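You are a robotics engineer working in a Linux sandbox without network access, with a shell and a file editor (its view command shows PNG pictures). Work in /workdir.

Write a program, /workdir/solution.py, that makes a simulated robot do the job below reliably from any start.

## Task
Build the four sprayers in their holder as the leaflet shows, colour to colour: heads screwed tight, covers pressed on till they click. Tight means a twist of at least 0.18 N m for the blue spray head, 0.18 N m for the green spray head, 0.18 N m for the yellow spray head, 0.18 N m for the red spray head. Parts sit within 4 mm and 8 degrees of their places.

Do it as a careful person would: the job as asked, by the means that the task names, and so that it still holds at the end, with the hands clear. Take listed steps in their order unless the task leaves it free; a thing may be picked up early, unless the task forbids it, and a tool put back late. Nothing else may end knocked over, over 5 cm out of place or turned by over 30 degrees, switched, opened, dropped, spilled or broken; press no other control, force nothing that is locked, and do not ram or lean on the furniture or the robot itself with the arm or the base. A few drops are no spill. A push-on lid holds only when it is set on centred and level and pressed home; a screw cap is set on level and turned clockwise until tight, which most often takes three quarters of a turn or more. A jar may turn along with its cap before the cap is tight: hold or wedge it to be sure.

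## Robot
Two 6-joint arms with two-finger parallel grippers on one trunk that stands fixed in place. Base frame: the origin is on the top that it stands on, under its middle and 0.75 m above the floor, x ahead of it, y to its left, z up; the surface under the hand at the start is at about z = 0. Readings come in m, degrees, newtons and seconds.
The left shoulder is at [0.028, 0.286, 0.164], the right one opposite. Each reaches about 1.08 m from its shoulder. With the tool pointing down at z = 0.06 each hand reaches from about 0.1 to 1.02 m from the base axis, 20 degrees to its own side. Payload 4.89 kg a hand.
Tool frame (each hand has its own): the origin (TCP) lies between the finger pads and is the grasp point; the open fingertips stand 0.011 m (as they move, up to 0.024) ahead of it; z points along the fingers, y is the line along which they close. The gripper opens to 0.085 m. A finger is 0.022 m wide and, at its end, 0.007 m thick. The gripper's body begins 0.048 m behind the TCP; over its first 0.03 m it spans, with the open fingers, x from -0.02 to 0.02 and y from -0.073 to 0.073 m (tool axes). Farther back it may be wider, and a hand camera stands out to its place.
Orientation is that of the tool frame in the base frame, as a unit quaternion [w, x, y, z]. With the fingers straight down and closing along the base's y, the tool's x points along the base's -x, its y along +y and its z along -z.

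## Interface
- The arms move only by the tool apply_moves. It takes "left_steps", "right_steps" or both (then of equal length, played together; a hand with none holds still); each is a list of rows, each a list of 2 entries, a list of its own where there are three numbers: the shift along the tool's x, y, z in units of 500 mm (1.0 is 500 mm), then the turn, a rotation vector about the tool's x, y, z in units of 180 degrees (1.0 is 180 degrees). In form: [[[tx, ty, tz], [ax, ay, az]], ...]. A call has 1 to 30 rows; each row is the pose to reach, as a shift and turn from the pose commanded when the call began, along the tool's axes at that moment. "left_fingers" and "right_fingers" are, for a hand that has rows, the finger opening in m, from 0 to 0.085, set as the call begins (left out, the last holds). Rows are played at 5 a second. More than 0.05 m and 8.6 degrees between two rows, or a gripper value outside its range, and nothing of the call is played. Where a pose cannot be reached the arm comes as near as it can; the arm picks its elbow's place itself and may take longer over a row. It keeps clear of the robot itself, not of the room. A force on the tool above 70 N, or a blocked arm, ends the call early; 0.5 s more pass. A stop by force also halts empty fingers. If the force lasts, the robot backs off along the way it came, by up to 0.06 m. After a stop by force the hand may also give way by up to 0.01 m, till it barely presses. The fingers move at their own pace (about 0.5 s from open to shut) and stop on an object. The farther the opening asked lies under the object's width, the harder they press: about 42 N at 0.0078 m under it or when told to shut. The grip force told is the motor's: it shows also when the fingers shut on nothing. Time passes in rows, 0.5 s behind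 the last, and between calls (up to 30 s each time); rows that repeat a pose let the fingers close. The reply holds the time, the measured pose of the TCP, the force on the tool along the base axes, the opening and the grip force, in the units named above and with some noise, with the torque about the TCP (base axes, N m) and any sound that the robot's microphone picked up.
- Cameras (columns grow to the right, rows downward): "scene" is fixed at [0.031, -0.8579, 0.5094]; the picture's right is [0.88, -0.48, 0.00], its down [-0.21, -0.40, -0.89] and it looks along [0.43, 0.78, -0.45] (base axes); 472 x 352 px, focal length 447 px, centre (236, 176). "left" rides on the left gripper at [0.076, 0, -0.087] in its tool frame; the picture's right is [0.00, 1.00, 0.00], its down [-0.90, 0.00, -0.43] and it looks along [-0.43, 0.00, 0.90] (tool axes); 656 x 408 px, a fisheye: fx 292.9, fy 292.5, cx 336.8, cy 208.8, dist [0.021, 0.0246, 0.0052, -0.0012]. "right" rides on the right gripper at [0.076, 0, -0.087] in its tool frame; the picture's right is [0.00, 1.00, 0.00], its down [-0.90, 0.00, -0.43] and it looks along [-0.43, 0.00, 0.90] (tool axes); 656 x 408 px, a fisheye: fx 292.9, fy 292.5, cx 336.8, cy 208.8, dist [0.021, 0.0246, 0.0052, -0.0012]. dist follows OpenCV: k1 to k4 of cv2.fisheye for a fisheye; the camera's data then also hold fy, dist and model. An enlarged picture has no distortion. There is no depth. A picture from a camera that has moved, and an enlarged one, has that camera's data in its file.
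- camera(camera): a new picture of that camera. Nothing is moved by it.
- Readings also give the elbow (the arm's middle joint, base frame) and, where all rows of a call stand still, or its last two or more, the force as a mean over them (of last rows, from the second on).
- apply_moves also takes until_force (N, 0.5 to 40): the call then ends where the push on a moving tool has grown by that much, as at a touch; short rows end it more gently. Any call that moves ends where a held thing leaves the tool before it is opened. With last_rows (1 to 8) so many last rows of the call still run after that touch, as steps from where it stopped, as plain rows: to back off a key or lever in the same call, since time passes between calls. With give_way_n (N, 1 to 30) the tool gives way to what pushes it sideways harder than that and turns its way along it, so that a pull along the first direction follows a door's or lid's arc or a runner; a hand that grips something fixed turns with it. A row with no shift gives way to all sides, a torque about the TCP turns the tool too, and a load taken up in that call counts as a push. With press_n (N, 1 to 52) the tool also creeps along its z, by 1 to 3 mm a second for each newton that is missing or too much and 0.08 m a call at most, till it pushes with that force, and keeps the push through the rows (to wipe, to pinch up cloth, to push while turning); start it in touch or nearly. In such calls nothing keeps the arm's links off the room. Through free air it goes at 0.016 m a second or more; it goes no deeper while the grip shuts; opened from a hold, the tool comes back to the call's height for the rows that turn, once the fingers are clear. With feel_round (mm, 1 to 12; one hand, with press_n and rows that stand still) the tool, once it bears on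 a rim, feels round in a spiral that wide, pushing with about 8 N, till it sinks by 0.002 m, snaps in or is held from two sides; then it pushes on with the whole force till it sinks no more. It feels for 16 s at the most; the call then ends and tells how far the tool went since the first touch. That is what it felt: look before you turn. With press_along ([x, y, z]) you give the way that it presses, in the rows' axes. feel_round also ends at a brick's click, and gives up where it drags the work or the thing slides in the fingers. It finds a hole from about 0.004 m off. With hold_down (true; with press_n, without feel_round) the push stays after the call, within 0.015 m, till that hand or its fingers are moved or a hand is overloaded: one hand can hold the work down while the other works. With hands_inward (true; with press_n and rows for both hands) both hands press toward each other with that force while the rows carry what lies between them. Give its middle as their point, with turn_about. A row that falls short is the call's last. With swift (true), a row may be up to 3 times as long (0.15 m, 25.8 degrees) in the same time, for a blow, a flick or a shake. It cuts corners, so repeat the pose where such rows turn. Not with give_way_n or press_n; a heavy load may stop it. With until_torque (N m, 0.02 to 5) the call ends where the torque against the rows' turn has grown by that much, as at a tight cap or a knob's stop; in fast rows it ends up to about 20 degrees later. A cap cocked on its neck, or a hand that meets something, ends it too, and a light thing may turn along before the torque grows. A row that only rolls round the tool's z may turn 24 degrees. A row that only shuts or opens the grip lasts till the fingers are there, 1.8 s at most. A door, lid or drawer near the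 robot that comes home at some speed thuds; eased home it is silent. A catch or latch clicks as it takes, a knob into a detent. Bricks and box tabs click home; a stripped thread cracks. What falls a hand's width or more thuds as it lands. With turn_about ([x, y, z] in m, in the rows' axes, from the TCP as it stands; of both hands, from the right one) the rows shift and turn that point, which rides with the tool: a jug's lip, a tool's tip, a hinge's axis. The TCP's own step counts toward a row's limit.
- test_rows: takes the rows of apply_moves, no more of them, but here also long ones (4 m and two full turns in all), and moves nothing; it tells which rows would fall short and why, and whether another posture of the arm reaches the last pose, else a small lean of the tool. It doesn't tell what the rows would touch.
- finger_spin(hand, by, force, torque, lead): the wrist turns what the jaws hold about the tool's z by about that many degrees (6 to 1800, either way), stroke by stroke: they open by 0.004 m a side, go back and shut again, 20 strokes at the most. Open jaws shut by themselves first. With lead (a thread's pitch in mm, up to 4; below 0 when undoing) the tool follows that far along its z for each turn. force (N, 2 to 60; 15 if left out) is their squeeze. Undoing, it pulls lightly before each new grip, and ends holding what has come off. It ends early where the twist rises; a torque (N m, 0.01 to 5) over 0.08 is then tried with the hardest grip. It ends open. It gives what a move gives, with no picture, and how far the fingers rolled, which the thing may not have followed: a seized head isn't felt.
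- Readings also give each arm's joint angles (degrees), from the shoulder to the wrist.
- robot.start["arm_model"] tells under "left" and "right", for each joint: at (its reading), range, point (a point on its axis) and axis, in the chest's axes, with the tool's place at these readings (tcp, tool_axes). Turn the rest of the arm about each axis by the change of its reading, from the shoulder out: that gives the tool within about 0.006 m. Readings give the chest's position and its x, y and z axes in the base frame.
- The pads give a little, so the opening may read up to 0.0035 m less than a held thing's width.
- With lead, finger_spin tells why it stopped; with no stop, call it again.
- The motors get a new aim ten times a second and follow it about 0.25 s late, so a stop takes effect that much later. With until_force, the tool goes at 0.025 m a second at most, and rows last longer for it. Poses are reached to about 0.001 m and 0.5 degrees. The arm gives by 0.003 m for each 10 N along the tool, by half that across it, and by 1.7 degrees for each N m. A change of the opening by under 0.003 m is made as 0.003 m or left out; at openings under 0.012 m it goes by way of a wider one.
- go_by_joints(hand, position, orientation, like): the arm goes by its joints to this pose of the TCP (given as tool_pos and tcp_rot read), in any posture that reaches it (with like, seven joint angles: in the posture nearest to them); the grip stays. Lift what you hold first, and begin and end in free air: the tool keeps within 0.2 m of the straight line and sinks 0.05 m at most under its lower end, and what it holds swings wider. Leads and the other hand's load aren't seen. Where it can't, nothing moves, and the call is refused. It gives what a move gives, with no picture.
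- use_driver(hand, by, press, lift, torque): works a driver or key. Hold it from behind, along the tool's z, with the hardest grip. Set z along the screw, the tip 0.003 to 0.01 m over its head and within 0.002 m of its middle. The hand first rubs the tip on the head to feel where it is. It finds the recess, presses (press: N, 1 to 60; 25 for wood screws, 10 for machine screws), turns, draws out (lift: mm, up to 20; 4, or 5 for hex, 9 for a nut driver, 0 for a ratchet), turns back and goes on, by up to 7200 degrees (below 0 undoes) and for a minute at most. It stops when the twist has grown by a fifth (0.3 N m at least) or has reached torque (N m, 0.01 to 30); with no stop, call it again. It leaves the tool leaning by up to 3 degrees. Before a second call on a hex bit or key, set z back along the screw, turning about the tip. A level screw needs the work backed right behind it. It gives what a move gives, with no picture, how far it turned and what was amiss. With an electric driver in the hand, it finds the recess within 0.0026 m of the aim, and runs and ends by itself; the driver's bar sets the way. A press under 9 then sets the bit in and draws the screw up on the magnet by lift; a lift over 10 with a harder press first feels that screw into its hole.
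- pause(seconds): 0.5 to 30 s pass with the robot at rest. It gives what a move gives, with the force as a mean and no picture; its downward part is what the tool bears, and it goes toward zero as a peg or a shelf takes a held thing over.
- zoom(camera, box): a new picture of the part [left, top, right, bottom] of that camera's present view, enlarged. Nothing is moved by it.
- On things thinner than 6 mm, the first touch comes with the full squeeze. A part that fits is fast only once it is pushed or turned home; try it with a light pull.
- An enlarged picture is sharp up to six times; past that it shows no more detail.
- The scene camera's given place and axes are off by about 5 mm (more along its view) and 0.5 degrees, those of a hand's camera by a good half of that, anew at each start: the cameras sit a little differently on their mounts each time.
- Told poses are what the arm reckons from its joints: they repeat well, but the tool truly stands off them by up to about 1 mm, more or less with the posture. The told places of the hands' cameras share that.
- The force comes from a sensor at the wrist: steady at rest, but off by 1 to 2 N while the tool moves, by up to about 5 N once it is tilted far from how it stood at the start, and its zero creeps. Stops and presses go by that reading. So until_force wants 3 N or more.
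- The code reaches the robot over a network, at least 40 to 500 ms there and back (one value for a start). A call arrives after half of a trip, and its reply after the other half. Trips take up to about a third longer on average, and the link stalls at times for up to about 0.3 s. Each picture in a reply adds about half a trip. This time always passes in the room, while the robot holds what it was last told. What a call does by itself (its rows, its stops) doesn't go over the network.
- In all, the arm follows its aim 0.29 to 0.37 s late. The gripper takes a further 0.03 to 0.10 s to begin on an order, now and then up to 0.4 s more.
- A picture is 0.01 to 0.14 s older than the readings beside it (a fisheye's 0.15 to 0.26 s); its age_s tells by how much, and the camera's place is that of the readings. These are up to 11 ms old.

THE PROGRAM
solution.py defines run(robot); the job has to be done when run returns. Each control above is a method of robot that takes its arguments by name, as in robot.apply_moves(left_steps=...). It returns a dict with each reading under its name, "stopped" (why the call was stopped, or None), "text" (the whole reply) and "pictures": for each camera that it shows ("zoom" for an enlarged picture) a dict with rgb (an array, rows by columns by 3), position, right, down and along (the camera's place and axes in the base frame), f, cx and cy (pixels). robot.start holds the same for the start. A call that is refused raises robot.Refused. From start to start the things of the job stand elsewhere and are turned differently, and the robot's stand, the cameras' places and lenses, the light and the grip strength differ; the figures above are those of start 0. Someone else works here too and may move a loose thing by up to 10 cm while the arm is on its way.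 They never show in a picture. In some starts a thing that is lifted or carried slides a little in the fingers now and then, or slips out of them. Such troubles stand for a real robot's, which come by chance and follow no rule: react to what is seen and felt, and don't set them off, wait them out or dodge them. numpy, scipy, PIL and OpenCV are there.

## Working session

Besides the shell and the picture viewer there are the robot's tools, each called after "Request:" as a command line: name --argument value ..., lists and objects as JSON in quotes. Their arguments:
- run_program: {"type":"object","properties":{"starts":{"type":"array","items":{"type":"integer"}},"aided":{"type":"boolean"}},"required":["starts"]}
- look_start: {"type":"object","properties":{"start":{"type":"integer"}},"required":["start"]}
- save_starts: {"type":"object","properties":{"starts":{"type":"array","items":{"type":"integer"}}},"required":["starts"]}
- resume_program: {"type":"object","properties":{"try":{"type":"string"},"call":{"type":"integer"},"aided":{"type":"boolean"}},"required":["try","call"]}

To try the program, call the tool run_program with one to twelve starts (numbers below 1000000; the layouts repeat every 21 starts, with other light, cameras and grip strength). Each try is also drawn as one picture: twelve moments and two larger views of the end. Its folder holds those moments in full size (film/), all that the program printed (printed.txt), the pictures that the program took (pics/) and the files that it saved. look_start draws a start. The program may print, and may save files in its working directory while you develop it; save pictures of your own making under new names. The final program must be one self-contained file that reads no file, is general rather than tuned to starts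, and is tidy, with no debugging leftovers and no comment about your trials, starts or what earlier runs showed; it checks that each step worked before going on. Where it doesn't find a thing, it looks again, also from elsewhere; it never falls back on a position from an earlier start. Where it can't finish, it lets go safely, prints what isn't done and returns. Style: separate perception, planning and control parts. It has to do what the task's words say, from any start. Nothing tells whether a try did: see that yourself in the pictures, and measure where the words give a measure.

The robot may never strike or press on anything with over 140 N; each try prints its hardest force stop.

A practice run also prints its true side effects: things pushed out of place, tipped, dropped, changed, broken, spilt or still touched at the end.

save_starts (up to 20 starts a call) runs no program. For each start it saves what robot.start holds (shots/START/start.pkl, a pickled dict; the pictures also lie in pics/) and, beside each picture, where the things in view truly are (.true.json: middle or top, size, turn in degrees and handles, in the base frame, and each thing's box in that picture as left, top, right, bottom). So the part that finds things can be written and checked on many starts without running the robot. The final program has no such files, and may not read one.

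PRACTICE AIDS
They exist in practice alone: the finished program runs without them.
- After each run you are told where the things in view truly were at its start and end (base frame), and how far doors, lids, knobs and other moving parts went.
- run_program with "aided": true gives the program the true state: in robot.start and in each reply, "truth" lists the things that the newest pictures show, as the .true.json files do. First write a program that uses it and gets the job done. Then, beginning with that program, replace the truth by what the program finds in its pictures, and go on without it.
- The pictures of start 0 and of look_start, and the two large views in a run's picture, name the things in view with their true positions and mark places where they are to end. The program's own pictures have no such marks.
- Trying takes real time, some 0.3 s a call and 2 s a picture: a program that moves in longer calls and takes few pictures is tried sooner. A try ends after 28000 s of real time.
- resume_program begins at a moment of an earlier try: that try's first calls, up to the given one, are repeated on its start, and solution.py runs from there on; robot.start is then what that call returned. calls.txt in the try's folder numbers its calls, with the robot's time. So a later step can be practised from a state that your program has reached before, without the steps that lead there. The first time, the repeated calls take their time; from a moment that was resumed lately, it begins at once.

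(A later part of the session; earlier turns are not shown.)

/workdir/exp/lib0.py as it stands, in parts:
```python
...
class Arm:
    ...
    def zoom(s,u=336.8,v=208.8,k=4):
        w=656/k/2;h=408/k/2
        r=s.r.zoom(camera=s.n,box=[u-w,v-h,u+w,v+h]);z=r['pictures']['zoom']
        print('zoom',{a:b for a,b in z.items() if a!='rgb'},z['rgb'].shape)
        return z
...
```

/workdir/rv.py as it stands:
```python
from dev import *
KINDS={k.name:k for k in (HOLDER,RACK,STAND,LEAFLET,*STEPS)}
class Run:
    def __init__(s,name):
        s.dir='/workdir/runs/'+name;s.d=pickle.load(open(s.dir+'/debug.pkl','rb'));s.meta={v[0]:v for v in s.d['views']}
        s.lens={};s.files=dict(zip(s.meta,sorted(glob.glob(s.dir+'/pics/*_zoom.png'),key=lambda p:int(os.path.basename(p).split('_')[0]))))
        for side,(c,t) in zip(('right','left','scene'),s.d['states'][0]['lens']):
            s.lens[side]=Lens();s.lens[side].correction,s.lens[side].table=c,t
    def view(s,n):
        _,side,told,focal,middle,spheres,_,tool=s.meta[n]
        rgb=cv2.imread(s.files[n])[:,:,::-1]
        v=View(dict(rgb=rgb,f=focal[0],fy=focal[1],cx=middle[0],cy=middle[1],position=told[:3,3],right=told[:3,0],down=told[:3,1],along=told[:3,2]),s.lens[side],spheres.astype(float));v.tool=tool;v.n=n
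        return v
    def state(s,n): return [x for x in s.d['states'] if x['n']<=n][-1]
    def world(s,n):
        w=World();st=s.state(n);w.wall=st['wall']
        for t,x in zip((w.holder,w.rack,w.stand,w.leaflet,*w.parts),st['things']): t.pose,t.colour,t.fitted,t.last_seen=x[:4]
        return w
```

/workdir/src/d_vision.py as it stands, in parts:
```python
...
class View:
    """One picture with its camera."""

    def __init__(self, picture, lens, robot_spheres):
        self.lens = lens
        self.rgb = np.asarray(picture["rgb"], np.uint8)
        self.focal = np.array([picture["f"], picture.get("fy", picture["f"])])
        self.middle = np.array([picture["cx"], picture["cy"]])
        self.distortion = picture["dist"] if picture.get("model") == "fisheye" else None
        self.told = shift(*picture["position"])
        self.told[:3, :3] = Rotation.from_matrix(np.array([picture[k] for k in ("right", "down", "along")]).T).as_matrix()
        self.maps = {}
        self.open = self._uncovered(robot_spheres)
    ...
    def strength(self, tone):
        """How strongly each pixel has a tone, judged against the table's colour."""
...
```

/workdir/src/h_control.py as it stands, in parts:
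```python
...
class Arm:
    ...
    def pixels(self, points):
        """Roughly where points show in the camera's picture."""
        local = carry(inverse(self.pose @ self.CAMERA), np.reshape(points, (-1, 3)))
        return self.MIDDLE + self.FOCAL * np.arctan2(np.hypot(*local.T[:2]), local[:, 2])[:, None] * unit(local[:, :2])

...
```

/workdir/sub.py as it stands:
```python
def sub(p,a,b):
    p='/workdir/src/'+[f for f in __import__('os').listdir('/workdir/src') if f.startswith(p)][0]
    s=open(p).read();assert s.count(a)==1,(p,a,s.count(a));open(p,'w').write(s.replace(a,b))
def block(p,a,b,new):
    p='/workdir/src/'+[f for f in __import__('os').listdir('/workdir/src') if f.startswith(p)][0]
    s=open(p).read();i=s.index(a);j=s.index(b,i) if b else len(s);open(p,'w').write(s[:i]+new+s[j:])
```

```bash
cd /workdir && cat > t.py <<'E'
import resource,glob
r=lambda:resource.getrusage(resource.RUSAGE_SELF).ru_maxrss//1024
import numpy,cv2,scipy.spatial,scipy.optimize
print(r())
from rv import *
print(r())
print([cv2.imread(f).shape for f in sorted(glob.glob('runs/053_start87/pics/*zoom.png'))[:20]])
E
OMP_NUM_THREADS=1 python t.py; grep -n "strength\|\.maps\|\.rgb" src/*.py | cut -c1-150; cat src/h_control.py
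```

```text
89
97
[(656, 656, 3), (656, 656, 3), (656, 656, 3), (656, 656, 3), (656, 656, 3), (656, 656, 3), (656, 656, 3), (656, 656, 3), (656, 656, 3), (656, 656, 3), (656, 656, 3), (656, 656, 3), (656, 656, 3), (656, 656, 3), (656, 656, 3), (656, 656, 3), (656, 656, 3), (656, 656, 3), (656, 656, 3), (656, 656, 3)]
src/d_vision.py:33:        self.rgb = np.asarray(picture["rgb"], np.uint8)
src/d_vision.py:39:        self.maps = {}
src/d_vision.py:50:        mask = np.ones(self.rgb.shape[:2], np.uint8)
src/d_vision.py:90:        size = np.array(self.rgb.shape[1::-1])
src/d_vision.py:94:    def strength(self, tone):
src/d_vision.py:96:        if tone not in self.maps:
src/d_vision.py:97:            relative = log_colour(cv2.GaussianBlur(self.rgb, (0, 0), 0.6)) - self.lens.table
src/d_vision.py:114:                value = np.minimum(np.maximum(paler / 0.12, brighter / 0.7), 1) * self.strength(WHITE)
src/d_vision.py:119:            self.maps[tone] = value.astype(np.float32)
src/d_vision.py:120:        return self.maps[tone]
src/d_vision.py:124:        return cv2.remap(self.strength(tone), pixels[..., 0], pixels[..., 1], cv2.INTER_LINEAR,
src/d_vision.py:128:        return (membership(tone, self.strength(tone)) > 0.5) & self.open
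src/d_vision.py:139:def membership(tone, strength, lenience=0.0):
src/d_vision.py:140:    """How surely a strength means a tone, from 0 to 1. With lenience a paler one counts for something too."""
src/d_vision.py:143:    return np.clip((strength - low) / (high - low), 0, 1)
src/e_fit.py:66:        samples.append(log_colour(view.rgb[row, column]))
src/f_world.py:40:    seen = membership(tone, view.strength(tone)) * view.open
src/f_world.py:68:    count, labels, stats, middles = cv2.connectedComponentsWithStats(((view.strength(STREAK) > 0.4) & view.open).astype(np.uint8))
src/f_world.py:301:        for pixel, area in patches(mask, core=view.strength(tone) > np.interp(0.85, (0, 1), TONE_RAMPS[tone])):


# ======================================================================
# Control
# ======================================================================

class Trouble(Exception):
    """A step did not go as planned."""


class Mishap(Trouble):
    """Trouble that came by chance and says nothing against the plan."""


class Shortfall(Trouble):
    """An arm has stopped short of its aim without having met anything."""


SETBACKS = (Trouble, ValueError, ArithmeticError)   # pictures that show too little can leave a sum without an answer


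class Link:
    """The robot, with its latest readings."""

    def __init__(self, robot):
        self.robot, self.readings = robot, dict(robot.start)
        self.sounds = ""

    def call(self, control, **arguments):
        try:
            reply = getattr(self.robot, control)(**arguments)
        except self.robot.Refused as refusal:
            raise Trouble(f"{control} was refused: {refusal}") from None
        self.readings.update(reply)
        self.sounds += str(reply.get("heard", ""))
        return reply


class Arm:
    """Moves one arm through given tool poses and takes pictures with its camera."""

    CAMERA = shift(0.076, 0, -0.087) @ turn(Y, -25.5) @ turn(Z, 90)
    FOCAL, MIDDLE, SIZE = 293, np.array([336, 208]), np.array([656, 408])
    SHUT = 1.2 * MM   # fingers that are open no wider than this hold nothing

    def __init__(self, link, side):
        self.link, self.side = link, side
        self.linkage, self.lens = Linkage(side, link.readings), Lens()
        self.load = None   # the part in the fingers
        self.grip = None   # how it is held
        self.way_back = None   # the transfer that puts it back where it was
        self.aim = self.pose   # the pose last commanded; the measured one scatters round it

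    def reading(self, name):
        return np.array(self.link.readings[f"{self.side}_{name}"], float)

    @property
    def pose(self):
        pose = shift(*self.reading("tool_pos"))
        pose[:3, :3] = Rotation.from_quat(np.roll(self.reading("tcp_rot"), -1)).as_matrix()
        return pose

    @property
    def joints(self):
        return np.delete(self.reading("joint angles"), 2)

    @property
    def opening(self):
        return float(np.clip(self.reading("gripper_width"), 0, 0.085))

    @property
    def hand(self):
        if self.load is None:
            return hand_with(self.opening)
        return hand_with(self.opening, self.load.kind, inverse(self.grip.tool))

    def pinches(self, width):
        """Whether the fingers press on something of about this width."""
        return self.reading("grasp_force") > 10 and max(width - 5.5 * MM, self.SHUT) < self.opening < width + 3.5 * MM

    @property
    def spheres(self):
        return self.linkage.all_spheres(self.joints, round(self.opening, 3))

    def play(self, poses, fingers=None, **options):
        """Goes through the poses, one a row, and tells why the robot stopped early, or None."""
        poses = list(poses)
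        while poses:
            steps = []
            while poses and len(steps) < 30 and separation(self.aim, poses[0])[1] < 170:
                end = squared(poses.pop(0))
                steps.append(inverse(self.aim) @ end)
            arguments = {f"{self.side}_steps": [[(s[:3, 3] / 0.5).tolist(), (rotation_vector(s) / 180).tolist()] for s in steps]}
            if fingers is not None:
                arguments[f"{self.side}_fingers"] = float(fingers)
            stopped = self.link.call("apply_moves", **arguments, **options)["stopped"]
            self.aim = self.pose if stopped else end
            self._follow_load()
            if stopped:
                return stopped
        return None

    def _follow_load(self):
        part = self.load
        if part is None:
            return
        part.pose = self.aim @ inverse(self.grip.tool)
        if not self.pinches(self.grip.width):
            self.grip = self.grip._replace(width=self.opening)
            if self.opening <= self.SHUT:
                self.load = None
                part.forget()
            raise Mishap(f"the {part} has slipped")

    def move(self, poses, fingers=None):
        """Goes through the poses in free air."""
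        stopped = self.play(poses, fingers)
        distance, angle = separation(self.pose, poses[-1])
        self.aim = between(self.aim, self.pose, 0.3 if distance < 3 * MM and angle < 1.5 else 1)
        if stopped:
            raise Trouble(f"the {self.side} arm was stopped: {stopped}")
        if distance > 0.012 or angle > 4:
            raise Shortfall(f"the {self.side} arm fell short")

    def line(self, target):
        self.move(straight(self.aim, target, 0.035))

    def hop(self, target):
        """Goes to a pose nearby: first up, then across, then down."""
        height = max(self.aim[2, 3], target[2, 3])
        corners = [self.aim, *(shift(z=height - pose[2, 3]) @ pose for pose in (self.aim, target)), target]
        self.move([pose for a, b in zip(corners, corners[1:]) for pose in straight(a, b, 0.035)])

    def feel(self, poses, force=4):
        """Goes slowly down through the poses. True if something was touched on the way."""
        touched = bool(self.play(poses, until_force=force))
        if touched:
            nearest = min(poses, key=lambda pose: separation(pose, self.pose)[0])
            self.aim = shift(z=self.pose[2, 3] - nearest[2, 3]) @ nearest
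            self._follow_load()
        elif separation(self.pose, self.aim)[0] > 6 * MM and self.load is None:
            self.aim = self.pose
            raise Shortfall(f"the {self.side} arm fell short")
        return touched

    def feel_to(self, target, force=4, step=4.5 * MM):
        return self.feel(straight(self.aim, target, step), force)

    def set_fingers(self, opening):
        self.play([self.aim], opening)
        for _ in range(3):
            if abs(self.opening - opening) > 3 * MM and (opening > self.opening or self.reading("grasp_force") < 20):
                self.play([self.aim] * 2, opening)

    def pixels(self, points):
        """Roughly where points show in the camera's picture."""
        local = carry(inverse(self.pose @ self.CAMERA), np.reshape(points, (-1, 3)))
        return self.MIDDLE + self.FOCAL * np.arctan2(np.hypot(*local.T[:2]), local[:, 2])[:, None] * unit(local[:, :2])

    def zoom_box(self, points, field):
        """The box of the camera's picture that shows some points and at least a field of view."""
        pixels = np.clip(self.pixels(points), 0, self.SIZE)
        width = np.clip(np.ptp(pixels, axis=0).max() + 30, self.FOCAL * np.radians(field), 380)
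        half = width / 2 * self.SIZE / self.SIZE[0]
        middle = np.clip((pixels.min(0) + pixels.max(0)) / 2, half + 1, self.SIZE - half - 1)
        return [*(middle - half).tolist(), *(middle + half).tolist()]
```

```bash
cd /workdir && cat > t.py <<'E'
from sub import *
sub('d_','''    def strength(self, tone):
        """How strongly each pixel has a tone, judged against the table's colour."""
        if tone not in self.maps:''','''    def strength(self, tone):
        """How strongly each pixel has a tone, judged against the table's colour."""
        return self._map(tone) * self.GRAIN

    def _map(self, tone):
        if tone not in self.maps:''')
sub('d_','''value.astype(np.float32)
        return self.maps[tone]''','''np.rint(value / self.GRAIN).astype(np.int16)
        return self.maps[tone]''')
sub('d_','''        return cv2.remap(self.strength(tone), pixels[..., 0], pixels[..., 1], cv2.INTER_LINEAR,
                         borderMode=cv2.BORDER_REPLICATE)''','''        return cv2.remap(self._map(tone), pixels[..., 0], pixels[..., 1], cv2.INTER_LINEAR, borderMode=cv2.BORDER_REPLICATE) * self.GRAIN''')
sub('d_','''    """One picture with its camera."""
''','''    """One picture with its camera."""

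    GRAIN = np.float32(0.001)   # strengths are kept as multiples of this, which takes less memory
''')
E
python t.py; python -c "
import numpy as np;print((np.zeros(3,np.int16)*np.float32(0.001)).dtype,np.__version__)"
for s in 99 100; do echo == $s; grep -c "== advance" runs/052_start$s/log.txt; grep -nE "^-- (DROP|searched|drag)|GIVE UP|TROUBLE" runs/052_start$s/log.txt | cut -c1-170; cat runs/052_start$s/printed.txt | tail -2; done
```

```text
float32 2.3.5
== 99
55
52:-- searched dip tube calls 5 at [165 -330 83] tilt 0  | true None
68:-- DROP red bottle from [342 -104 123] height 50  w 0
69:!! TROUBLE the red bottle was dropped
82:-- searched red bottle calls 5 at [338 -113 73] tilt 0  | true [339 -113 73] tilt 0
143:-- DROP green bottle from [336 72 134] height 61  w 0
144:!! TROUBLE the green bottle was dropped
155:-- searched green bottle calls 6 at [334 74 73] tilt 0  | true [337 74 73] tilt 0
254:-- DROP yellow neck ring from [103 -57 50] height 44  w 0
255:!! TROUBLE the yellow neck ring was dropped
267:-- searched yellow neck ring calls 6 at [101 -59 5] tilt 0  | true [103 -60 6] tilt 0
390:-- DROP dip tube from [350 -180 120] height 45 thud w 0
391:!! TROUBLE the dip tube was dropped
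400:-- searched dip tube calls 4 at [366 -134 8] tilt 85  | true [368 -133 8] tilt 86
439:-- DROP dip tube from [362 31 188] height 112 thud w 0
440:!! TROUBLE the dip tube was dropped
449:-- searched dip tube calls 5 at [400 -35 8] tilt 86  | true [402 -36 8] tilt 86
464:-- DROP dip tube from [178 -38 219] height 144 thud, thud w 0
465:!! TROUBLE the dip tube was dropped
482:-- searched dip tube calls 9 at [129 -35 8] tilt 85  | true [402 -36 8] tilt 86
495:!! TROUBLE the fingers did not close on the dip tube as they should
504:-- searched dip tube calls 5 at [405 -35 8] tilt 86  | true [406 -36 8] tilt 86
511:!! TROUBLE the dip tube does not lie as it was seen
521:-- searched dip tube calls 6 at [404 -35 8] tilt 86  | true [406 -36 8] tilt 86
528:!! TROUBLE the dip tube does not lie as it was seen
542:-- searched dip tube calls 9 at [405 -35 8] tilt 85  | true [406 -36 8] tilt 86
553:!! TROUBLE the fingers did not close on the dip tube as they should
563:-- searched dip tube calls 6 at [404 -34 8] tilt 86  | true [406 -35 8] tilt 86
584:!! TROUBLE the dip tube has slipped
595:-- searched dip tube calls 5 at [501 -341 8] tilt 86  | true [503 -342 8] tilt 86
611:!! TROUBLE the dip tube has slipped
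619:-- searched dip tube calls 4 at [424 -335 8] tilt 86  | true [425 -336 8] tilt 86
831:-- DROP yellow spray head from [395 277 102] height 73  w 0
832:!! TROUBLE the yellow spray head was dropped
842:-- searched yellow spray head calls 5 at [443 227 16] tilt 100  | true None
860:-- DROP green spray head from [157 79 142] height 113  w 0
861:!! TROUBLE the green spray head was dropped
869:-- searched green spray head calls 5 at [166 7 16] tilt 100  | true [168 6 15] tilt 100
882:!! TROUBLE the yellow spray head has slipped
891:-- searched yellow spray head calls 4 at [403 236 16] tilt 100  | true None
933:!! TROUBLE the yellow spray head has slipped
941:-- searched yellow spray head calls 4 at [368 -400 16] tilt 100  | true None
1163:-- drag green spray head [166 7 16] right slant 0 [-45 78 0]
Not fitted: green spray head, blue pump cover, green pump cover, yellow pump cover, red pump cover.
calls 798 cpu 230
== 100
55
99:-- DROP green bottle from [397 114 126] height 53  w 0
100:!! TROUBLE the green bottle was dropped
111:-- searched green bottle calls 5 at [400 117 73] tilt 0  | true [401 116 73] tilt 0
178:-- DROP red neck ring from [198 -252 98] height 93 thud w 0
179:!! TROUBLE the red neck ring was dropped
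193:-- searched red neck ring calls 5 at [206 -256 5] tilt 0  | true [206 -256 6] tilt 0
269:-- DROP green neck ring from [421 -13 53] height 47  w 0
270:!! TROUBLE the green neck ring was dropped
280:-- searched green neck ring calls 6 at [426 -10 5] tilt 0  | true [426 -10 6] tilt 0
328:-- DROP blue neck ring from [195 70 98] height 93  w 0
329:!! TROUBLE the blue neck ring was dropped
343:-- searched blue neck ring calls 5 at [206 106 6] tilt 0  | true [205 106 6] tilt 180
436:-- DROP dip tube from [375 35 252] height 176 thud w 0
437:!! TROUBLE the dip tube was dropped
451:-- searched dip tube calls 8 at [342 3 41] tilt 80  | true [341 2 39] tilt 80
488:!! TROUBLE the fingers did not close on the dip tube as they should
500:-- searched dip tube calls 5 at [353 -18 37] tilt 75  | true [354 -17 36] tilt 76
566:-- DROP blue spray head from [205 144 74] height 45  w 0
567:!! TROUBLE the blue spray head was dropped
581:-- searched blue spray head calls 6 at [222 156 29] tilt 0  | true [222 156 29] tilt 0
602:-- DROP red spray head from [300 310 103] height 88  w 0
603:!! TROUBLE the red spray head was dropped
615:-- searched red spray head calls 5 at [312 263 20] tilt 99  | true None
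626:-- searched blue spray head calls 4 at [159 129 17] tilt 114  | true [160 128 19] tilt 114
957:-- drag red spray head [312 263 20] right slant 0 [43 -25 0]
974:-- searched red spray head calls 5 at [349 249 19] tilt 103  | true None
1029:!! TROUBLE the red spray head does not lie as it was seen
1037:-- searched red spray head calls 4 at [244 -406 29] tilt 0  | true None
1136:-- DROP yellow pump cover from [149 141 53] height 45  w 0
1137:!! TROUBLE the yellow pump cover was dropped
1147:-- searched yellow pump cover calls 5 at [150 139 8] tilt 0  | true None
1196:-- DROP blue pump cover from [137 35 120] height 112 thud w 0
1197:!! TROUBLE the blue pump cover was dropped
1208:-- searched blue pump cover calls 5 at [194 17 8] tilt 0  | true [194 17 8] tilt 0
1254:-- DROP red pump cover from [202 -175 58] height 50 snap w 0
1255:!! TROUBLE the red pump cover was dropped
1265:-- searched red pump cover calls 5 at [230 -184 8] tilt 0  | true None
1333:-- DROP green pump cover from [165 -13 62] height 54 snap w 0
1334:!! TROUBLE the green pump cover was dropped
Not fitted: green pump cover.
calls 900 cpu 190
```

```bash
cd /workdir && sed -n 483,612p runs/052_start99/log.txt | grep -v "^  #[0-9]* zoom\|detect" | cut -c1-190
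```

```text
== advance dip tube ['green', 'blue'] after call 305 cpu 130
-- pick dip tube [400 -35 8] right cost 5.7 slant 16 w 5 open 18 release 25 to [575.3 -340.0 2.5]
  #306 t736 r 10 fingers=0.0178 [351.4 -55.1 187.7] yaw 92.5 F [0.9 0.7 0.2] Tz -0.02 w 18.0 0 q -51   
     fit dip tube 31/42 moved [0.2 -0.8 -0.0] [0.0 0.0 0.0] ERR [-2.3 0.3 -0.4] yaw 0.0 tilt 85.8/86
  #308 t738 r 4  [386.8 -66.9 60.1] yaw 92.3 F [0.3 -0.6 -0.9] Tz 0.04 w 18.0 0 q -56   
     fit dip tube 32/42 moved [0.3 -0.2 -0.0] [0.0 0.0 -0.0] ERR [-2.0 0.2 -0.4] yaw 0.0 tilt 85.8/86
  #310 t740 r 1  [386.7 -66.9 60.1] yaw 92.3 F [0.4 -0.3 -0.8] Tz 0.02 w 18.0 0 q -56   
  #311 t743 r 7 force=5 [394.4 -66.2 33.5] yaw 91.8 F [0.2 0.5 0.0] Tz 0.00 w 18.0 0 q -56   
  #312 t744 r 1 fingers=0 [394.4 -65.9 34.3] yaw 92.4 F [0.5 0.5 3.0] Tz -0.02 w 0.0 26 q -56   
  #313 t746 r 1 fingers=0.0178 [394.7 -66.7 33.3] yaw 91.9 F [0.6 0.1 -0.4] Tz -0.02 w 18.0 0 q -56   
!! TROUBLE the fingers did not close on the dip tube as they should
  #314 t748 r 6  [393.9 -66.5 231.7] yaw 92.0 F [1.0 1.0 -0.6] Tz -0.05 w 18.0 0 q -56   
== advance dip tube ['green', 'blue'] after call 314 cpu 138
  #315 t751 r 10  [374.0 -50.5 340.3] yaw 30.1 F [1.0 0.4 -1.1] Tz 0.00 w 18.0 0 q 4   
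  #317 t755 r 9  [82.3 -112.4 324.1] yaw 60.0 F [1.3 1.0 -0.5] Tz 0.01 w 18.0 0 q 0   
  #318 t758 l 8  [384.7 -9.2 339.8] yaw -59.9 F [-0.1 0.1 -0.3] Tz 0.01 w 0.0 23 q -21   
-- searched dip tube calls 5 at [405 -35 8] tilt 86  | true [406 -36 8] tilt 86
== advance dip tube ['green', 'blue'] after call 319 cpu 139
-- pick dip tube [405 -35 8] left cost 8.2 slant 30 w 5 open 18 release 25 to [545.2 -422.4 2.5]
  #320 t787 r 8  [-141.5 -186.3 324.0] yaw 105.0 F [1.3 0.7 -0.1] Tz 0.00 w 18.0 0 q 0   
  #321 t790 l 9 fingers=0.0178 [380.1 -70.0 54.7] yaw -85.7 F [-1.2 0.4 1.2] Tz -0.08 w 18.0 0 q -32   
     fit dip tube 16/40 moved [-1.5 1.2 -0.0] [-0.0 -0.0 -0.0] ERR [-2.7 2.6 -0.5] yaw 0.0 tilt 85.8/86
!! TROUBLE the dip tube does not lie as it was seen
  #323 t793 l 6  [379.9 -70.9 233.0] yaw -85.8 F [-0.6 0.6 0.0] Tz -0.08 w 18.0 0 q -32   
== advance dip tube ['green', 'blue'] after call 323 cpu 147
  #324 t798 l 14  [337.3 285.4 324.6] yaw 0.0 F [0.1 -0.5 -0.1] Tz 0.00 w 18.0 0 q 0   
  #325 t803 r 18  [378.4 -49.7 339.8] yaw 29.9 F [1.0 0.3 -0.2] Tz 0.01 w 18.0 0 q 3   
  #327 t807 r 9  [83.0 -112.6 324.1] yaw 60.1 F [0.9 0.7 0.1] Tz 0.01 w 18.0 0 q 0   
  #328 t810 l 10  [390.1 -9.2 340.7] yaw -59.9 F [-0.3 0.1 -0.6] Tz 0.01 w 18.0 0 q -22   
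-- searched dip tube calls 6 at [404 -35 8] tilt 86  | true [406 -36 8] tilt 86
== advance dip tube ['green', 'blue'] after call 329 cpu 148
-- pick dip tube [404 -35 8] left cost 8.1 slant 30 w 5 open 18 release 25 to [545.2 -422.4 2.5]
  #330 t833 r 8  [104.8 -185.7 583.7] yaw 45.2 F [0.9 0.7 -0.1] Tz 0.00 w 18.0 0 q 0   
  #331 t836 l 9 fingers=0.0178 [379.4 -70.7 54.8] yaw -85.5 F [-1.1 0.9 1.3] Tz -0.09 w 18.0 0 q -32   
     fit dip tube 17/40 moved [-1.5 1.6 -0.0] [-0.0 -0.0 -0.0] ERR [-3.1 3.1 -0.4] yaw 0.0 tilt 85.8/86
!! TROUBLE the dip tube does not lie as it was seen
  #333 t839 l 6  [380.2 -70.8 233.7] yaw -85.5 F [-0.6 1.0 0.5] Tz -0.11 w 18.0 0 q -32   
== advance dip tube ['green', 'blue'] after call 333 cpu 156
  #334 t843 l 10  [294.1 218.1 325.1] yaw -46.9 F [-0.1 -0.1 -0.1] Tz 0.01 w 18.0 0 q -32   
  #335 t846 r 12  [378.9 -49.6 340.1] yaw 30.0 F [0.5 0.3 0.7] Tz 0.02 w 18.0 0 q 3   
  #337 t850 r 9  [82.2 -111.9 324.3] yaw 59.9 F [0.7 0.1 -0.3] Tz 0.01 w 18.0 0 q 0   
  #338 t853 l 8  [389.3 -9.2 339.9] yaw -60.1 F [-0.3 0.5 -0.3] Tz 0.00 w 18.0 0 q -22   
  #340 t859 l 10  [550.8 286.8 380.9] yaw 0.1 F [-0.3 -0.1 -0.9] Tz 0.01 w 18.0 0 q -0   
  #341 t863 r 14  [566.3 -114.5 340.1] yaw 29.9 F [0.0 0.1 0.2] Tz 0.01 w 18.0 0 q -12   
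-- searched dip tube calls 9 at [405 -35 8] tilt 85  | true [406 -36 8] tilt 86
== advance dip tube ['green', 'blue'] after call 342 cpu 158
-- pick dip tube [405 -35 8] left cost 8.0 slant 30 w 5 open 18 release 25 to [545.2 -422.4 2.5]
  #343 t875 r 14  [163.7 -205.7 584.3] yaw 29.8 F [1.1 0.7 -0.9] Tz 0.00 w 18.0 0 q 0   
  #344 t880 l 20 fingers=0.0178 [379.4 -70.2 55.2] yaw -85.9 F [-0.9 1.6 0.5] Tz -0.14 w 18.0 0 q -33   
     fit dip tube 18/39 moved [-2.0 2.5 -0.0] [0.0 -0.0 -0.0] ERR [-3.0 3.7 -0.1] yaw 0.0 tilt 85.4/86
  #346 t882 l 1  [379.9 -71.0 55.0] yaw -86.0 F [-1.0 1.3 0.5] Tz -0.14 w 18.0 0 q -33   
  #347 t885 l 7 force=5 [393.7 -69.9 31.9] yaw -86.0 F [-1.0 0.7 1.0] Tz -0.09 w 18.0 0 q -34   
  #348 t886 l 1 fingers=0 [393.4 -70.0 33.1] yaw -85.9 F [-2.3 1.1 3.8] Tz -0.11 w 0.0 27 q -34   
  #349 t888 l 1 fingers=0.0178 [393.5 -69.8 30.8] yaw -85.9 F [-0.8 1.2 0.8] Tz -0.12 w 18.0 0 q -34   
!! TROUBLE the fingers did not close on the dip tube as they should
  #350 t890 l 6  [393.7 -68.9 233.7] yaw -85.8 F [-0.1 0.6 0.3] Tz -0.06 w 18.0 0 q -34   
== advance dip tube ['green', 'blue'] after call 350 cpu 165
  #351 t893 l 10  [293.4 218.9 323.4] yaw -49.3 F [0.4 0.2 -0.5] Tz -0.01 w 18.0 0 q -34   
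  #352 t896 r 11  [378.5 -49.0 340.3] yaw 29.9 F [-0.2 0.0 0.0] Tz 0.03 w 18.0 0 q 4   
  #354 t900 r 9  [83.1 -112.2 324.3] yaw 60.0 F [0.3 0.6 0.3] Tz 0.01 w 18.0 0 q -0   
  #355 t902 l 8  [390.6 -8.6 339.0] yaw -59.9 F [-0.3 0.4 -0.9] Tz 0.01 w 18.0 0 q -22   
-- searched dip tube calls 6 at [404 -34 8] tilt 86  | true [406 -35 8] tilt 86
== advance dip tube ['green', 'blue'] after call 356 cpu 166
-- pick dip tube [404 -34 8] left cost 5.5 slant 16 w 5 open 18 release 25 to [537.6 -274.8 2.5]
  #357 t912 r 8  [104.8 -186.0 584.6] yaw 45.0 F [0.7 0.7 -0.5] Tz 0.00 w 18.0 0 q -0   
  #358 t917 l 21 fingers=0.0178 [351.4 -80.7 187.2] yaw 85.7 F [-0.1 0.9 0.3] Tz -0.06 w 18.0 0 q 138   
     fit dip tube 39/44 moved [0.2 0.2 -0.0] [0.0 -0.0 0.0] ERR [-2.2 0.7 -0.2] yaw 0.0 tilt 85.8/86
  #360 t919 l 4  [387.0 -67.4 60.3] yaw 85.5 F [-0.4 -0.1 0.5] Tz -0.01 w 18.0 0 q 134   
     fit dip tube 45/45 moved [0.4 -0.4 -0.0] [0.0 -0.0 0.0] ERR [-1.8 0.3 -0.2] yaw 0.0 tilt 85.8/86
  #362 t921 l 1  [387.8 -68.1 60.3] yaw 85.6 F [-0.5 0.1 0.6] Tz -0.02 w 18.0 0 q 134   
  #363 t923 l 7 force=5 [394.2 -68.4 33.5] yaw 85.6 F [-0.4 0.4 0.4] Tz -0.01 w 18.0 0 q 134   
  #364 t925 l 1 fingers=0 [394.3 -68.5 34.0] yaw 85.7 F [-0.9 0.0 1.5] Tz -0.03 w 4.4 29 q 134   
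  #365 t926 l 2  [394.3 -68.5 74.7] yaw 85.6 F [-0.8 0.9 -0.1] Tz -0.07 w 4.4 29 q 134   
  #366 t931 l 17  [477.2 -367.0 98.7] yaw 61.0 F [-0.5 0.6 -0.7] Tz -0.03 w 4.4 30 q 117   
     fit dip tube 79/79 moved [0.5 1.1 0.5] [-0.0 -0.7 0.1] ERR [-0.8 1.1 -0.7] yaw 0.0 tilt 86.3/86
     inhand dip tube [0.5 1.1 0.5] [-0.0 -0.7 0.1] close 0.90
  #368 t933 l 4  [478.0 -366.5 59.5] yaw 61.3 F [-0.1 1.0 0.2] Tz -0.05 w 4.4 30 q 117   
  #369 t935 l 5 force=3 [478.3 -367.0 40.9] yaw 61.3 F [-1.1 1.0 0.1] Tz -0.04 w 4.4 29 q 117   
  #370 t937 l 7 force=3 [478.0 -367.4 35.6] yaw 61.3 F [-0.9 1.0 1.4] Tz -0.02 w 0.0 27 q 117 row 6 (left hand): touch  
!! TROUBLE the dip tube has slipped
  #371 t940 l 6  [479.0 -366.4 228.9] yaw 61.2 F [-0.5 1.1 -0.6] Tz -0.06 w 0.0 26 q 117   
     off by [1.0 1.0 -1.1] 0.2 deg
== advance dip tube ['green', 'blue'] after call 371 cpu 172
  #372 t944 l 17  [499.9 165.3 378.7] yaw 74.9 F [-0.3 0.1 -0.3] Tz -0.01 w 0.0 27 q 90   
     off by [0.8 1.7 -2.7] 0.4 deg
  #373 t948 r 14  [470.3 -339.8 339.1] yaw 0.1 F [0.5 0.2 -0.3] Tz 0.01 w 18.0 0 q -8   
  #375 t950 r 6  [511.3 -520.1 339.5] yaw -29.8 F [-0.1 0.2 0.0] Tz 0.01 w 18.0 0 q 0   
-- searched dip tube calls 5 at [501 -341 8] tilt 86  | true [503 -342 8] tilt 86
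== advance dip tube ['green', 'blue'] after call 376 cpu 172
-- pick dip tube [501 -341 8] right cost 9.0 slant 38 w 5 open 25 release 43 to [243.7 35.4 16.2]
  #377 t956 l 16  [18.4 55.5 622.5] yaw 14.8 F [0.0 0.1 -1.4] Tz -0.01 w 0.0 27 q 90   
  #378 t960 r 15 fingers=0.0248 [471.6 -473.0 145.4] yaw -118.1 F [0.5 -0.3 -1.3] Tz 0.12 w 24.8 0 q 71   
     fit dip tube 42/44 moved [1.8 0.3 -0.0] [0.0 -0.0 -0.0] ERR [-0.6 1.0 -0.4] yaw 0.0 tilt 85.6/86
  #380 t962 r 4  [492.7 -388.1 60.1] yaw -118.3 F [0.8 -0.2 -1.3] Tz 0.13 w 24.8 0 q 83   
     fit dip tube 25/28 moved [0.6 0.4 -0.0] [-0.0 0.0 0.0] ERR [0.1 1.4 -0.4] yaw 0.0 tilt 85.6/86
  #382 t964 r 1  [492.7 -388.3 60.1] yaw -118.3 F [0.6 -0.1 -1.3] Tz 0.12 w 24.8 0 q 83   
  #383 t966 r 8 force=5 [485.9 -384.9 29.4] yaw -118.3 F [0.4 -0.3 -1.1] Tz 0.10 w 24.8 0 q 83   
  #384 t968 r 1 fingers=0 [486.0 -384.7 29.6] yaw -118.4 F [0.8 -0.1 -1.4] Tz 0.13 w 4.8 30 q 83   
  #385 t969 r 2  [485.5 -384.5 71.4] yaw -118.4 F [0.5 -0.4 -1.9] Tz 0.08 w 4.8 30 q 83   
  #386 t971 l 6  [206.1 83.2 622.3] yaw 45.0 F [-0.2 0.7 -1.0] Tz -0.01 w 0.0 27 q 90   
  #387 t975 r 30  [380.1 -370.6 113.1] yaw -112.3 F [0.7 0.1 -1.0] Tz 0.11 w 0.0 27 q 73 row 9 (right hand): the held thing left the tool  
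!! TROUBLE the dip tube has slipped
  #388 t977 r 4  [379.7 -370.3 230.5] yaw -112.4 F [-0.1 -0.3 -1.2] Tz 0.03 w 0.0 27 q 74   
```

```bash
cd /workdir && cat src/g2_transfer.py
```

```text
Grip = namedtuple("Grip", "tool width cost short")   # tool: the TCP's pose in the part's axes
Pick = namedtuple("Pick", "cost opening")
Transfer = namedtuple("Transfer", "cost linkage part grip opening goal release")
Drag = namedtuple("Drag", "linkage part tool way")   # tool: the TCP's pose from the part's middle

LEAST_GAP = 1.2 * MM
EASY = 6     # a transfer that costs less is not worth going round


@lru_cache(maxsize=None)
def grips(kind, fitting):
    """All the ways in which the hand fits round a part. Leaning fingers may take a flat part with their lower corners."""
    found = []
    for pinch in kind.pinches + (() if fitting else kind.spares):
        width, along = pinch.width * MM, X if pinch.axis[2] else -Z
        square = shift(*np.multiply(pinch.point, MM))
        square[:3, :3] = np.c_[np.cross(pinch.axis, along), pinch.axis, along]
        spins, tilts = range(0, 360, 180 if kind.period else 15), range(-pinch.tilt, pinch.tilt + 1, 10)
        for spin, tilt, (rank, depth) in itertools.product(spins, tilts, enumerate(pinch.depths)):
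            tool = square @ turn(Z, spin) @ turn(Y, tilt) @ shift(z=depth * MM - fingertip(width))
            lean = -tool[2, 0] * tool[2, 2]
            aside = np.sign(lean) * np.interp(abs(lean), (0.32, 0.49), (4, 8.5)) * MM
            grip = Grip(tool, width, pinch.cost + 0.7 * rank + abs(tilt) / 18 * fitting, pinch.short * MM * fitting)
            found.append(grip)
            if kind in (RING, COVER) and abs(lean) > 0.3 and depth >= 0:
                found.append(grip._replace(tool=tool @ shift(aside), cost=grip.cost + 1))
    part = Obstacles(boxes_of(kind.shape, np.eye(4)))
    return [grip for grip in found if part.gap(carry_spheres(grip.tool, hand_with(grip.width + 3 * MM))[None])[0] > -0.3 * MM]


def tightness(gap):
    return np.inf if gap < LEAST_GAP else 4 * max(1 - gap / 0.01, 0) ** 1.5


def run_of(pose, way):
    return np.array([shift(*way * share) @ pose for share in (0, 0.1, 0.25, 0.45, 0.7, 1)])


def way_out(part, pose):
    """The way from a grip at a pose up to where the fingertips are clear of the part."""
    across = pose[:3, 1]
    up = unit(Z - across * across[2])
    spheres = carry_spheres(pose, hand_with(0.0))
    depth = (carry(part.pose, part.kind.shape.corners) @ up).max() - (spheres[:, :3] @ up - spheres[:, 3]).min()
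    return up * (depth + 0.012)


def clearing_height(world, part):
    """How high a part's underside has to be lifted to be well clear of what it stands in or lies among."""
    tops = [carry(thing.pose, solid.hull.corners)[:, 2].max() for thing in world.known if thing is not part
            for solid, box in zip(thing.kind.shape.solids, boxes_of(thing.kind.shape, thing.pose))
            if thing.kind is not LEAFLET and Obstacles([box]).gap(carry_spheres(part.pose, skin(part.kind))[None])[0] < 0.01]
    return max([0.015, part.corners[:, 2].min(), *tops]) + TRAVEL_GAP


def passage(kind, grip, pose, way):
    """How far the fingers have to be open to get past the rest of a part, on a way from their grip at a pose."""
    part = Obstacles(boxes_of(kind.shape, pose @ inverse(grip.tool)))
    run = np.array([shift(*unit(way) * length) @ pose for length in np.linspace(0, 0.09, 11)])
    return next((width for width in np.arange(grip.width, 0.08, 6 * MM)
                 if part.gap(carry_spheres(run, hand_with(width + 3 * MM))).min() > -0.3 * MM), None)


def widest_opening(space, kind, grip, pose, way):
    """The best opening with which the empty hand comes to a grip or leaves it."""
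    best, width = Pick(np.inf, 0.085), passage(kind, grip, pose, way)
    for cost, extra in ((0, 0.02), (0.7, 0.013), (2, 0.007)) if width else ():
        opening = min(width + extra, 0.085)
        if cost < best.cost and underside(pose, hand_with(opening)) > LEAST_GAP:
            best = min(best, Pick(cost + tightness(space.along(run_of(pose, way), hand_with(opening), -FAR)), opening))
    return best


def pick_cost(space, part, grip):
    """What it costs to take a part with a grip, and with which opening."""
    pose, hand = part.pose @ grip.tool, hand_with(grip.width)
    if underside(pose, hand) < LEAST_GAP:
        return Pick(np.inf, 0.085)
    coming = widest_opening(space, part.kind, grip, pose, way_out(part, pose))
    if np.isinf(coming.cost):
        return coming
    leaving = 0.3 * tightness(space.along(run_of(pose, LIFT * Z), hand, -FAR))
    return Pick(coming.cost + leaving + space.crowding(pose), coming.opening)


def place_cost(space, kind, grip, pose, rise):
    """What it costs to set a part down with the tool at a pose, and how wide the fingers then open."""
    hand = hand_with(grip.width)
    if underside(pose, hand) < LEAST_GAP:
        return Pick(np.inf, 0.085)
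    coming = 0.3 * tightness(space.along(run_of(pose, rise * Z), hand, -FAR))
    if np.isinf(coming):
        return Pick(np.inf, 0.085)
    leaving = widest_opening(space, kind, grip, pose, LIFT * Z)
    return Pick(coming + leaving.cost + space.crowding(pose), leaving.opening)


def winding_room(linkage, joints):
    """How far the wrist can still roll clockwise, as seen from above."""
    return linkage.HIGH[5] - 4 - joints[..., 5] * linkage.mirror[1]


def plan_transfer(world, linkages, part, goals, fitting, without=(), useful=lambda goal: True, limit=np.inf):
    """The cheapest way to bring a part to one of some goals that is useful, with one grip, or None."""
    kind, goals, best = part.kind, np.array(goals), None
    worthwhile = lru_cache(maxsize=None)(lambda index: useful(goals[index]))
    usable = [grip for grip in grips(kind, fitting)
              if slant_of(part.pose @ grip.tool) < 62 and abs((part.pose @ grip.tool)[2, 1]) < 0.6]
    if not usable or not len(goals):
        return None
    tools, shorts = np.array([grip.tool for grip in usable]), np.array([shift(z=grip.short) for grip in usable])
    for linkage in linkages:
        space = Workspace(world, linkages, linkage, (part, *without))
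        starts, ends = part.pose @ tools, shorts[:, None] @ goals @ tools[:, None]
        first, last = linkage.solve(starts)[:, None], linkage.solve(ends)
        costs = (np.array([grip.cost for grip in usable]) + space.effort(starts, np.inf))[:, None] + space.effort(ends)
        costs += np.abs(first[..., 5] - last[..., 5]) / 250
        costs[slant_of(ends) > (kind.slant if fitting else 60) + 2] = np.nan
        if fitting and kind is HEAD:
            costs += np.where(winding_room(linkage, last) < 60, 4, 0)
        picks, places = {}, {}
        for k, goal in zip(*np.unravel_index(np.argsort(costs, None), costs.shape)):
            if not costs[k, goal] < limit:
                break
            if k not in picks:
                picks[k] = pick_cost(space, part, usable[k])
            if costs[k, goal] + picks[k].cost >= limit:
                continue
            key = (ends[k, goal].round(3) + 0.0).tobytes(), usable[k].width
            if key not in places:
                places[key] = place_cost(space, kind, usable[k], ends[k, goal], kind.rise - usable[k].short if fitting else LIFT)
            total = costs[k, goal] + picks[k].cost + places[key].cost
            if total < limit and worthwhile(goal):
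                limit, best = total, Transfer(total, linkage, part, usable[k], picks[k].opening, goals[goal], places[key].opening)
    return best


def probes(kind, tool, rings):
    """Offsets from a seat at which to try a part, likeliest first: it is less sure along the fingers' flats than across."""
    grid = [(i + j / 2, j * np.sqrt(0.75)) for i, j in itertools.product(range(-2 * rings, 2 * rings + 1), repeat=2)]
    grid = sorted(grid, key=lambda point: np.hypot(point[0], 1.4 * point[1]))[:3 * rings * (rings + 1) + 1]
    across = unit(tool[:3, 1] * [1, 1, 0])
    return kind.play * np.array(grid) @ [np.cross(across, Z), across]


def way_in(kind, seat, offset, end):
    """A part's poses on its way down to a height over its seat, close together where it may touch."""
    heights = [kind.entry + 0.01]
    while heights[-1] > end:
        near = min(abs(heights[-1] - level) for level in (kind.entry, kind.bears)) < 6 * MM
        heights.append(heights[-1] - (1.5 if near else 4.5) * MM)
    # A tube that hangs askew is guided by the neck once its tip is in, so the hand comes back to the middle.
    shares = np.minimum(np.divide(heights, kind.entry - 0.02), 1) if kind is TUBE else np.ones(len(heights))
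    return [shift(*offset * share + height * Z) @ seat for height, share in zip(heights, shares)]


def plan_release(world, linkages, linkage, part, grip):
    """The way to lay a part that is in the hand on a free spot, or None."""
    space = Workspace(world, linkages, linkage, (part,))
    for goals in layouts(part.kind, free_spots(world, part)):
        ends = np.array(goals).reshape(-1, 4, 4) @ grip.tool
        costs = space.effort(ends)
        for k in np.argsort(costs)[:np.isfinite(costs).sum()]:
            place = place_cost(space, part.kind, grip, ends[k], LIFT)
            if place.cost < 3:
                return Transfer(place.cost, linkage, part, grip, place.opening, goals[k], place.opening)
    return None


def twins(kind, pose):
    """The poses in which a kind looks as it does at the given one."""
    return [pose @ turn(Z, angle) for angle in np.arange(0, 360, kind.period or 15)]


def free_spots(world, part, count=8):
    """Places on the table, best first, that leave room round a part for the hand."""
    grid = np.stack(np.meshgrid(np.arange(0.14, 0.62, 0.02), np.arange(-0.5, 0.5, 0.02)), -1).reshape(-1, 2)
    reach = part.kind.shape.radius if part.kind is not BOTTLE else 0.04
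    columns = balls(np.c_[grid, 0.01 + 0 * grid[:, 0]], np.c_[grid, 0.13 + 0 * grid[:, 0]], 4, reach + 0.015)
    gaps = Obstacles(scenery(world, (part,))).gap(columns)
    scores = np.where(gaps > 0, gaps - 0.06 * np.linalg.norm(grid - [0.3, 0], axis=1), -np.inf)
    spots = []
    while len(spots) < count and np.isfinite(scores.max()):
        spots.append(grid[scores.argmax()])
        scores[np.linalg.norm(grid - spots[-1], axis=1) < 0.1] = -np.inf
    return spots


def layouts(kind, spots):
    """For each way in which a kind can be laid down, the handiest first, its poses on some spots."""
    return [[shift(*spot) @ resting(kind.shape, down, yaw) for spot in spots for yaw in range(0, 360, 30)]
            for down in kind.rests[kind is TUBE:]]


def plan_detour(world, linkages, part, seats, limit=np.inf, without=()):
    """The way to lay a part on a free spot from which it can be fitted for less than a limit, or be turned further; or None."""
    rests = layouts(part.kind, free_spots(world, part))

    def leads_on(rank, pose):
        trial, gone = Thing(part.kind, part.colour, pose), (part, *without)
        return (plan_transfer(world, linkages, trial, seats, True, gone, limit=limit) or np.isinf(limit)
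                and any(plan_transfer(world, linkages, trial, goals, False, gone, limit=2 * EASY) for goals in rests[:rank]))

    return next(filter(None, (plan_transfer(world, linkages, part, goals, False, without, partial(leads_on, rank))
                              for rank, goals in enumerate(rests))), None)


def plan_clearing(world, linkages, part, seats):
    """The way to move aside a loose neighbour that keeps the hand from a part, or None."""
    def distance(other):
        return np.linalg.norm(other.centre - part.centre)

    near = sorted((other for other in world.loose if other is not part and distance(other) < 0.16), key=distance)
    for gone in [[other] for other in near] + [near] * (len(near) > 1):
        if plan_transfer(world, linkages, part, seats, True, gone) or plan_detour(world, linkages, part, seats, without=gone):
            for other in gone:
                spots = [spot for spot in free_spots(world, other, 12) if np.linalg.norm(spot - part.centre[:2]) > 0.18]
                for goals in layouts(other.kind, spots):
                    if transfer := plan_transfer(world, linkages, other, goals, False):
                        return transfer
    return None


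def touches(part):
    """Tool poses, from a part's middle, at which the shut fingertips lie on its top."""
    corners = part.corners - part.centre
    height = corners[:, 2].max()
    points = np.r_[[height * Z], corners[corners[:, 2] > height - 2 * MM] * [0.65, 0.65, 1]]
    points = points[np.unique(np.round(points[:, :2] / 0.012), axis=0, return_index=True)[1]]
    return np.array([pointing_down(*point, yaw) @ turn(Y, lean) @ shift(11 * MM * np.sign(lean), 0, -fingertip(0.0))
                     for point in points for yaw in range(0, 360, 15) for lean in range(-45, 46, 15)])


def plan_drag(world, linkages, part, seats):
    """The way to draw a part, with the shut fingertips on it, to a place where a grip suits it; or None."""
    hand, others, tools = hand_with(0.0), Obstacles(scenery(world, (part,))), touches(part)
    starts, choices = shift(*part.centre) @ tools, []
    for space in (Workspace(world, linkages, linkage, (part,)) for linkage in linkages):
        for k, cost in enumerate(space.effort(starts, np.inf)):
            if np.isfinite(cost) and np.isfinite(cost := cost + tightness(space.along(run_of(starts[k], LIFT * Z), hand, -FAR) - 2 * MM)):
                choices.append((cost + space.crowding(starts[k]), space, k))
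    choices = sorted((choice for choice in choices if np.isfinite(choice[0])), key=lambda choice: choice[0])[:60]
    ways = [length * turn(Z, angle)[:3, 0] for length in (0.05, 0.09) for angle in range(0, 360, 15)]
    gaps = [others.gap(carry_spheres(run_of(shift(z=4 * MM) @ part.pose, way), skin(part.kind))) for way in ways]
    for way, gap in sorted(zip(ways, gaps), key=lambda entry: np.linalg.norm(entry[0]) / 4 - entry[1][-1]):
        if gap.min() > min(gap[0], 2 * MM) - 0.5 * MM:
            trial = Thing(part.kind, part.colour, shift(*way) @ part.pose)
            drag = next((Drag(space.linkage, part, tools[k], way) for _, space, k in choices
                         if space.along(run_of(starts[k], way), hand, -FAR) > 3 * MM), None)
            if drag and (plan_transfer(world, linkages, trial, seats, True, (part,))
                         or plan_detour(world, linkages, trial, seats, without=(part,))):
                return drag
    return None


def plan_next(world, linkages, tasks):
    """The best next transfer for some tasks (part, colour, seats) and, if it fits a part, the colour; or None."""
    cost, best = np.inf, None
    for part, colour, seats in tasks:
        if transfer := plan_transfer(world, linkages, part, seats, True, limit=cost):
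            cost, best = transfer.cost, (transfer, colour)
            if cost < EASY + 4 * (part.pose[2, 2] < 0.5):
                return best
    tasks = {part: seats for part, _, seats in tasks}.items()
    for task in tasks:
        transfer = plan_detour(world, linkages, *task, cost - 3)
        if transfer and transfer.cost < cost - 3:
            return transfer, None
    return best


def plan_vantage(world, linkages, point, eyes):
    """An arm and a tool pose that give a good view of a point against the table, away from some earlier camera places."""
    poses = np.array([pointing_down(*point[:2], 0.34, yaw) @ shift(back, side) for yaw in range(0, 360, 30)
                      for back in (-0.1, 0.03, 0.14) for side in (-0.15, 0, 0.15)])
    cameras = poses[:, :3] @ [0.076, 0, -0.087, 1]
    sights = balls(cameras, point + (point - cameras) * point[2] / (cameras - point)[:, 2:], 14, 0.03)
    costs = np.abs(np.linalg.norm((cameras - point)[:, :2], axis=1) - 0.12) * 10
    for eye in eyes:
        costs[np.linalg.norm(cameras - eye, axis=1) < 0.14] += 10
    best = np.inf, None, None
    for linkage in linkages:
        joints = linkage.solve(poses)
        valid = np.isfinite(joints[:, 0])
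        if valid.any():
            joints, space = joints[valid], Workspace(world, linkages, linkage)
            gaps = [sphere_gap(sights[valid], spheres) for spheres in (*linkage.spheres(joints)[:2], linkage.column, space.other.column)]
            total = (costs[valid] + linkage.strain(joints) + np.abs(joints[:, 5]) / 300 + np.linalg.norm(point - linkage.column[-1, :3])
                     - 100 * np.minimum(np.min(gaps, axis=0), 0))
            total[space.gaps(joints, hand_with(0.085)) < TRAVEL_GAP] = np.inf
            if total.min() < best[0]:
                best = total.min(), linkage, poses[valid][total.argmin()]
    return best[1:]
```

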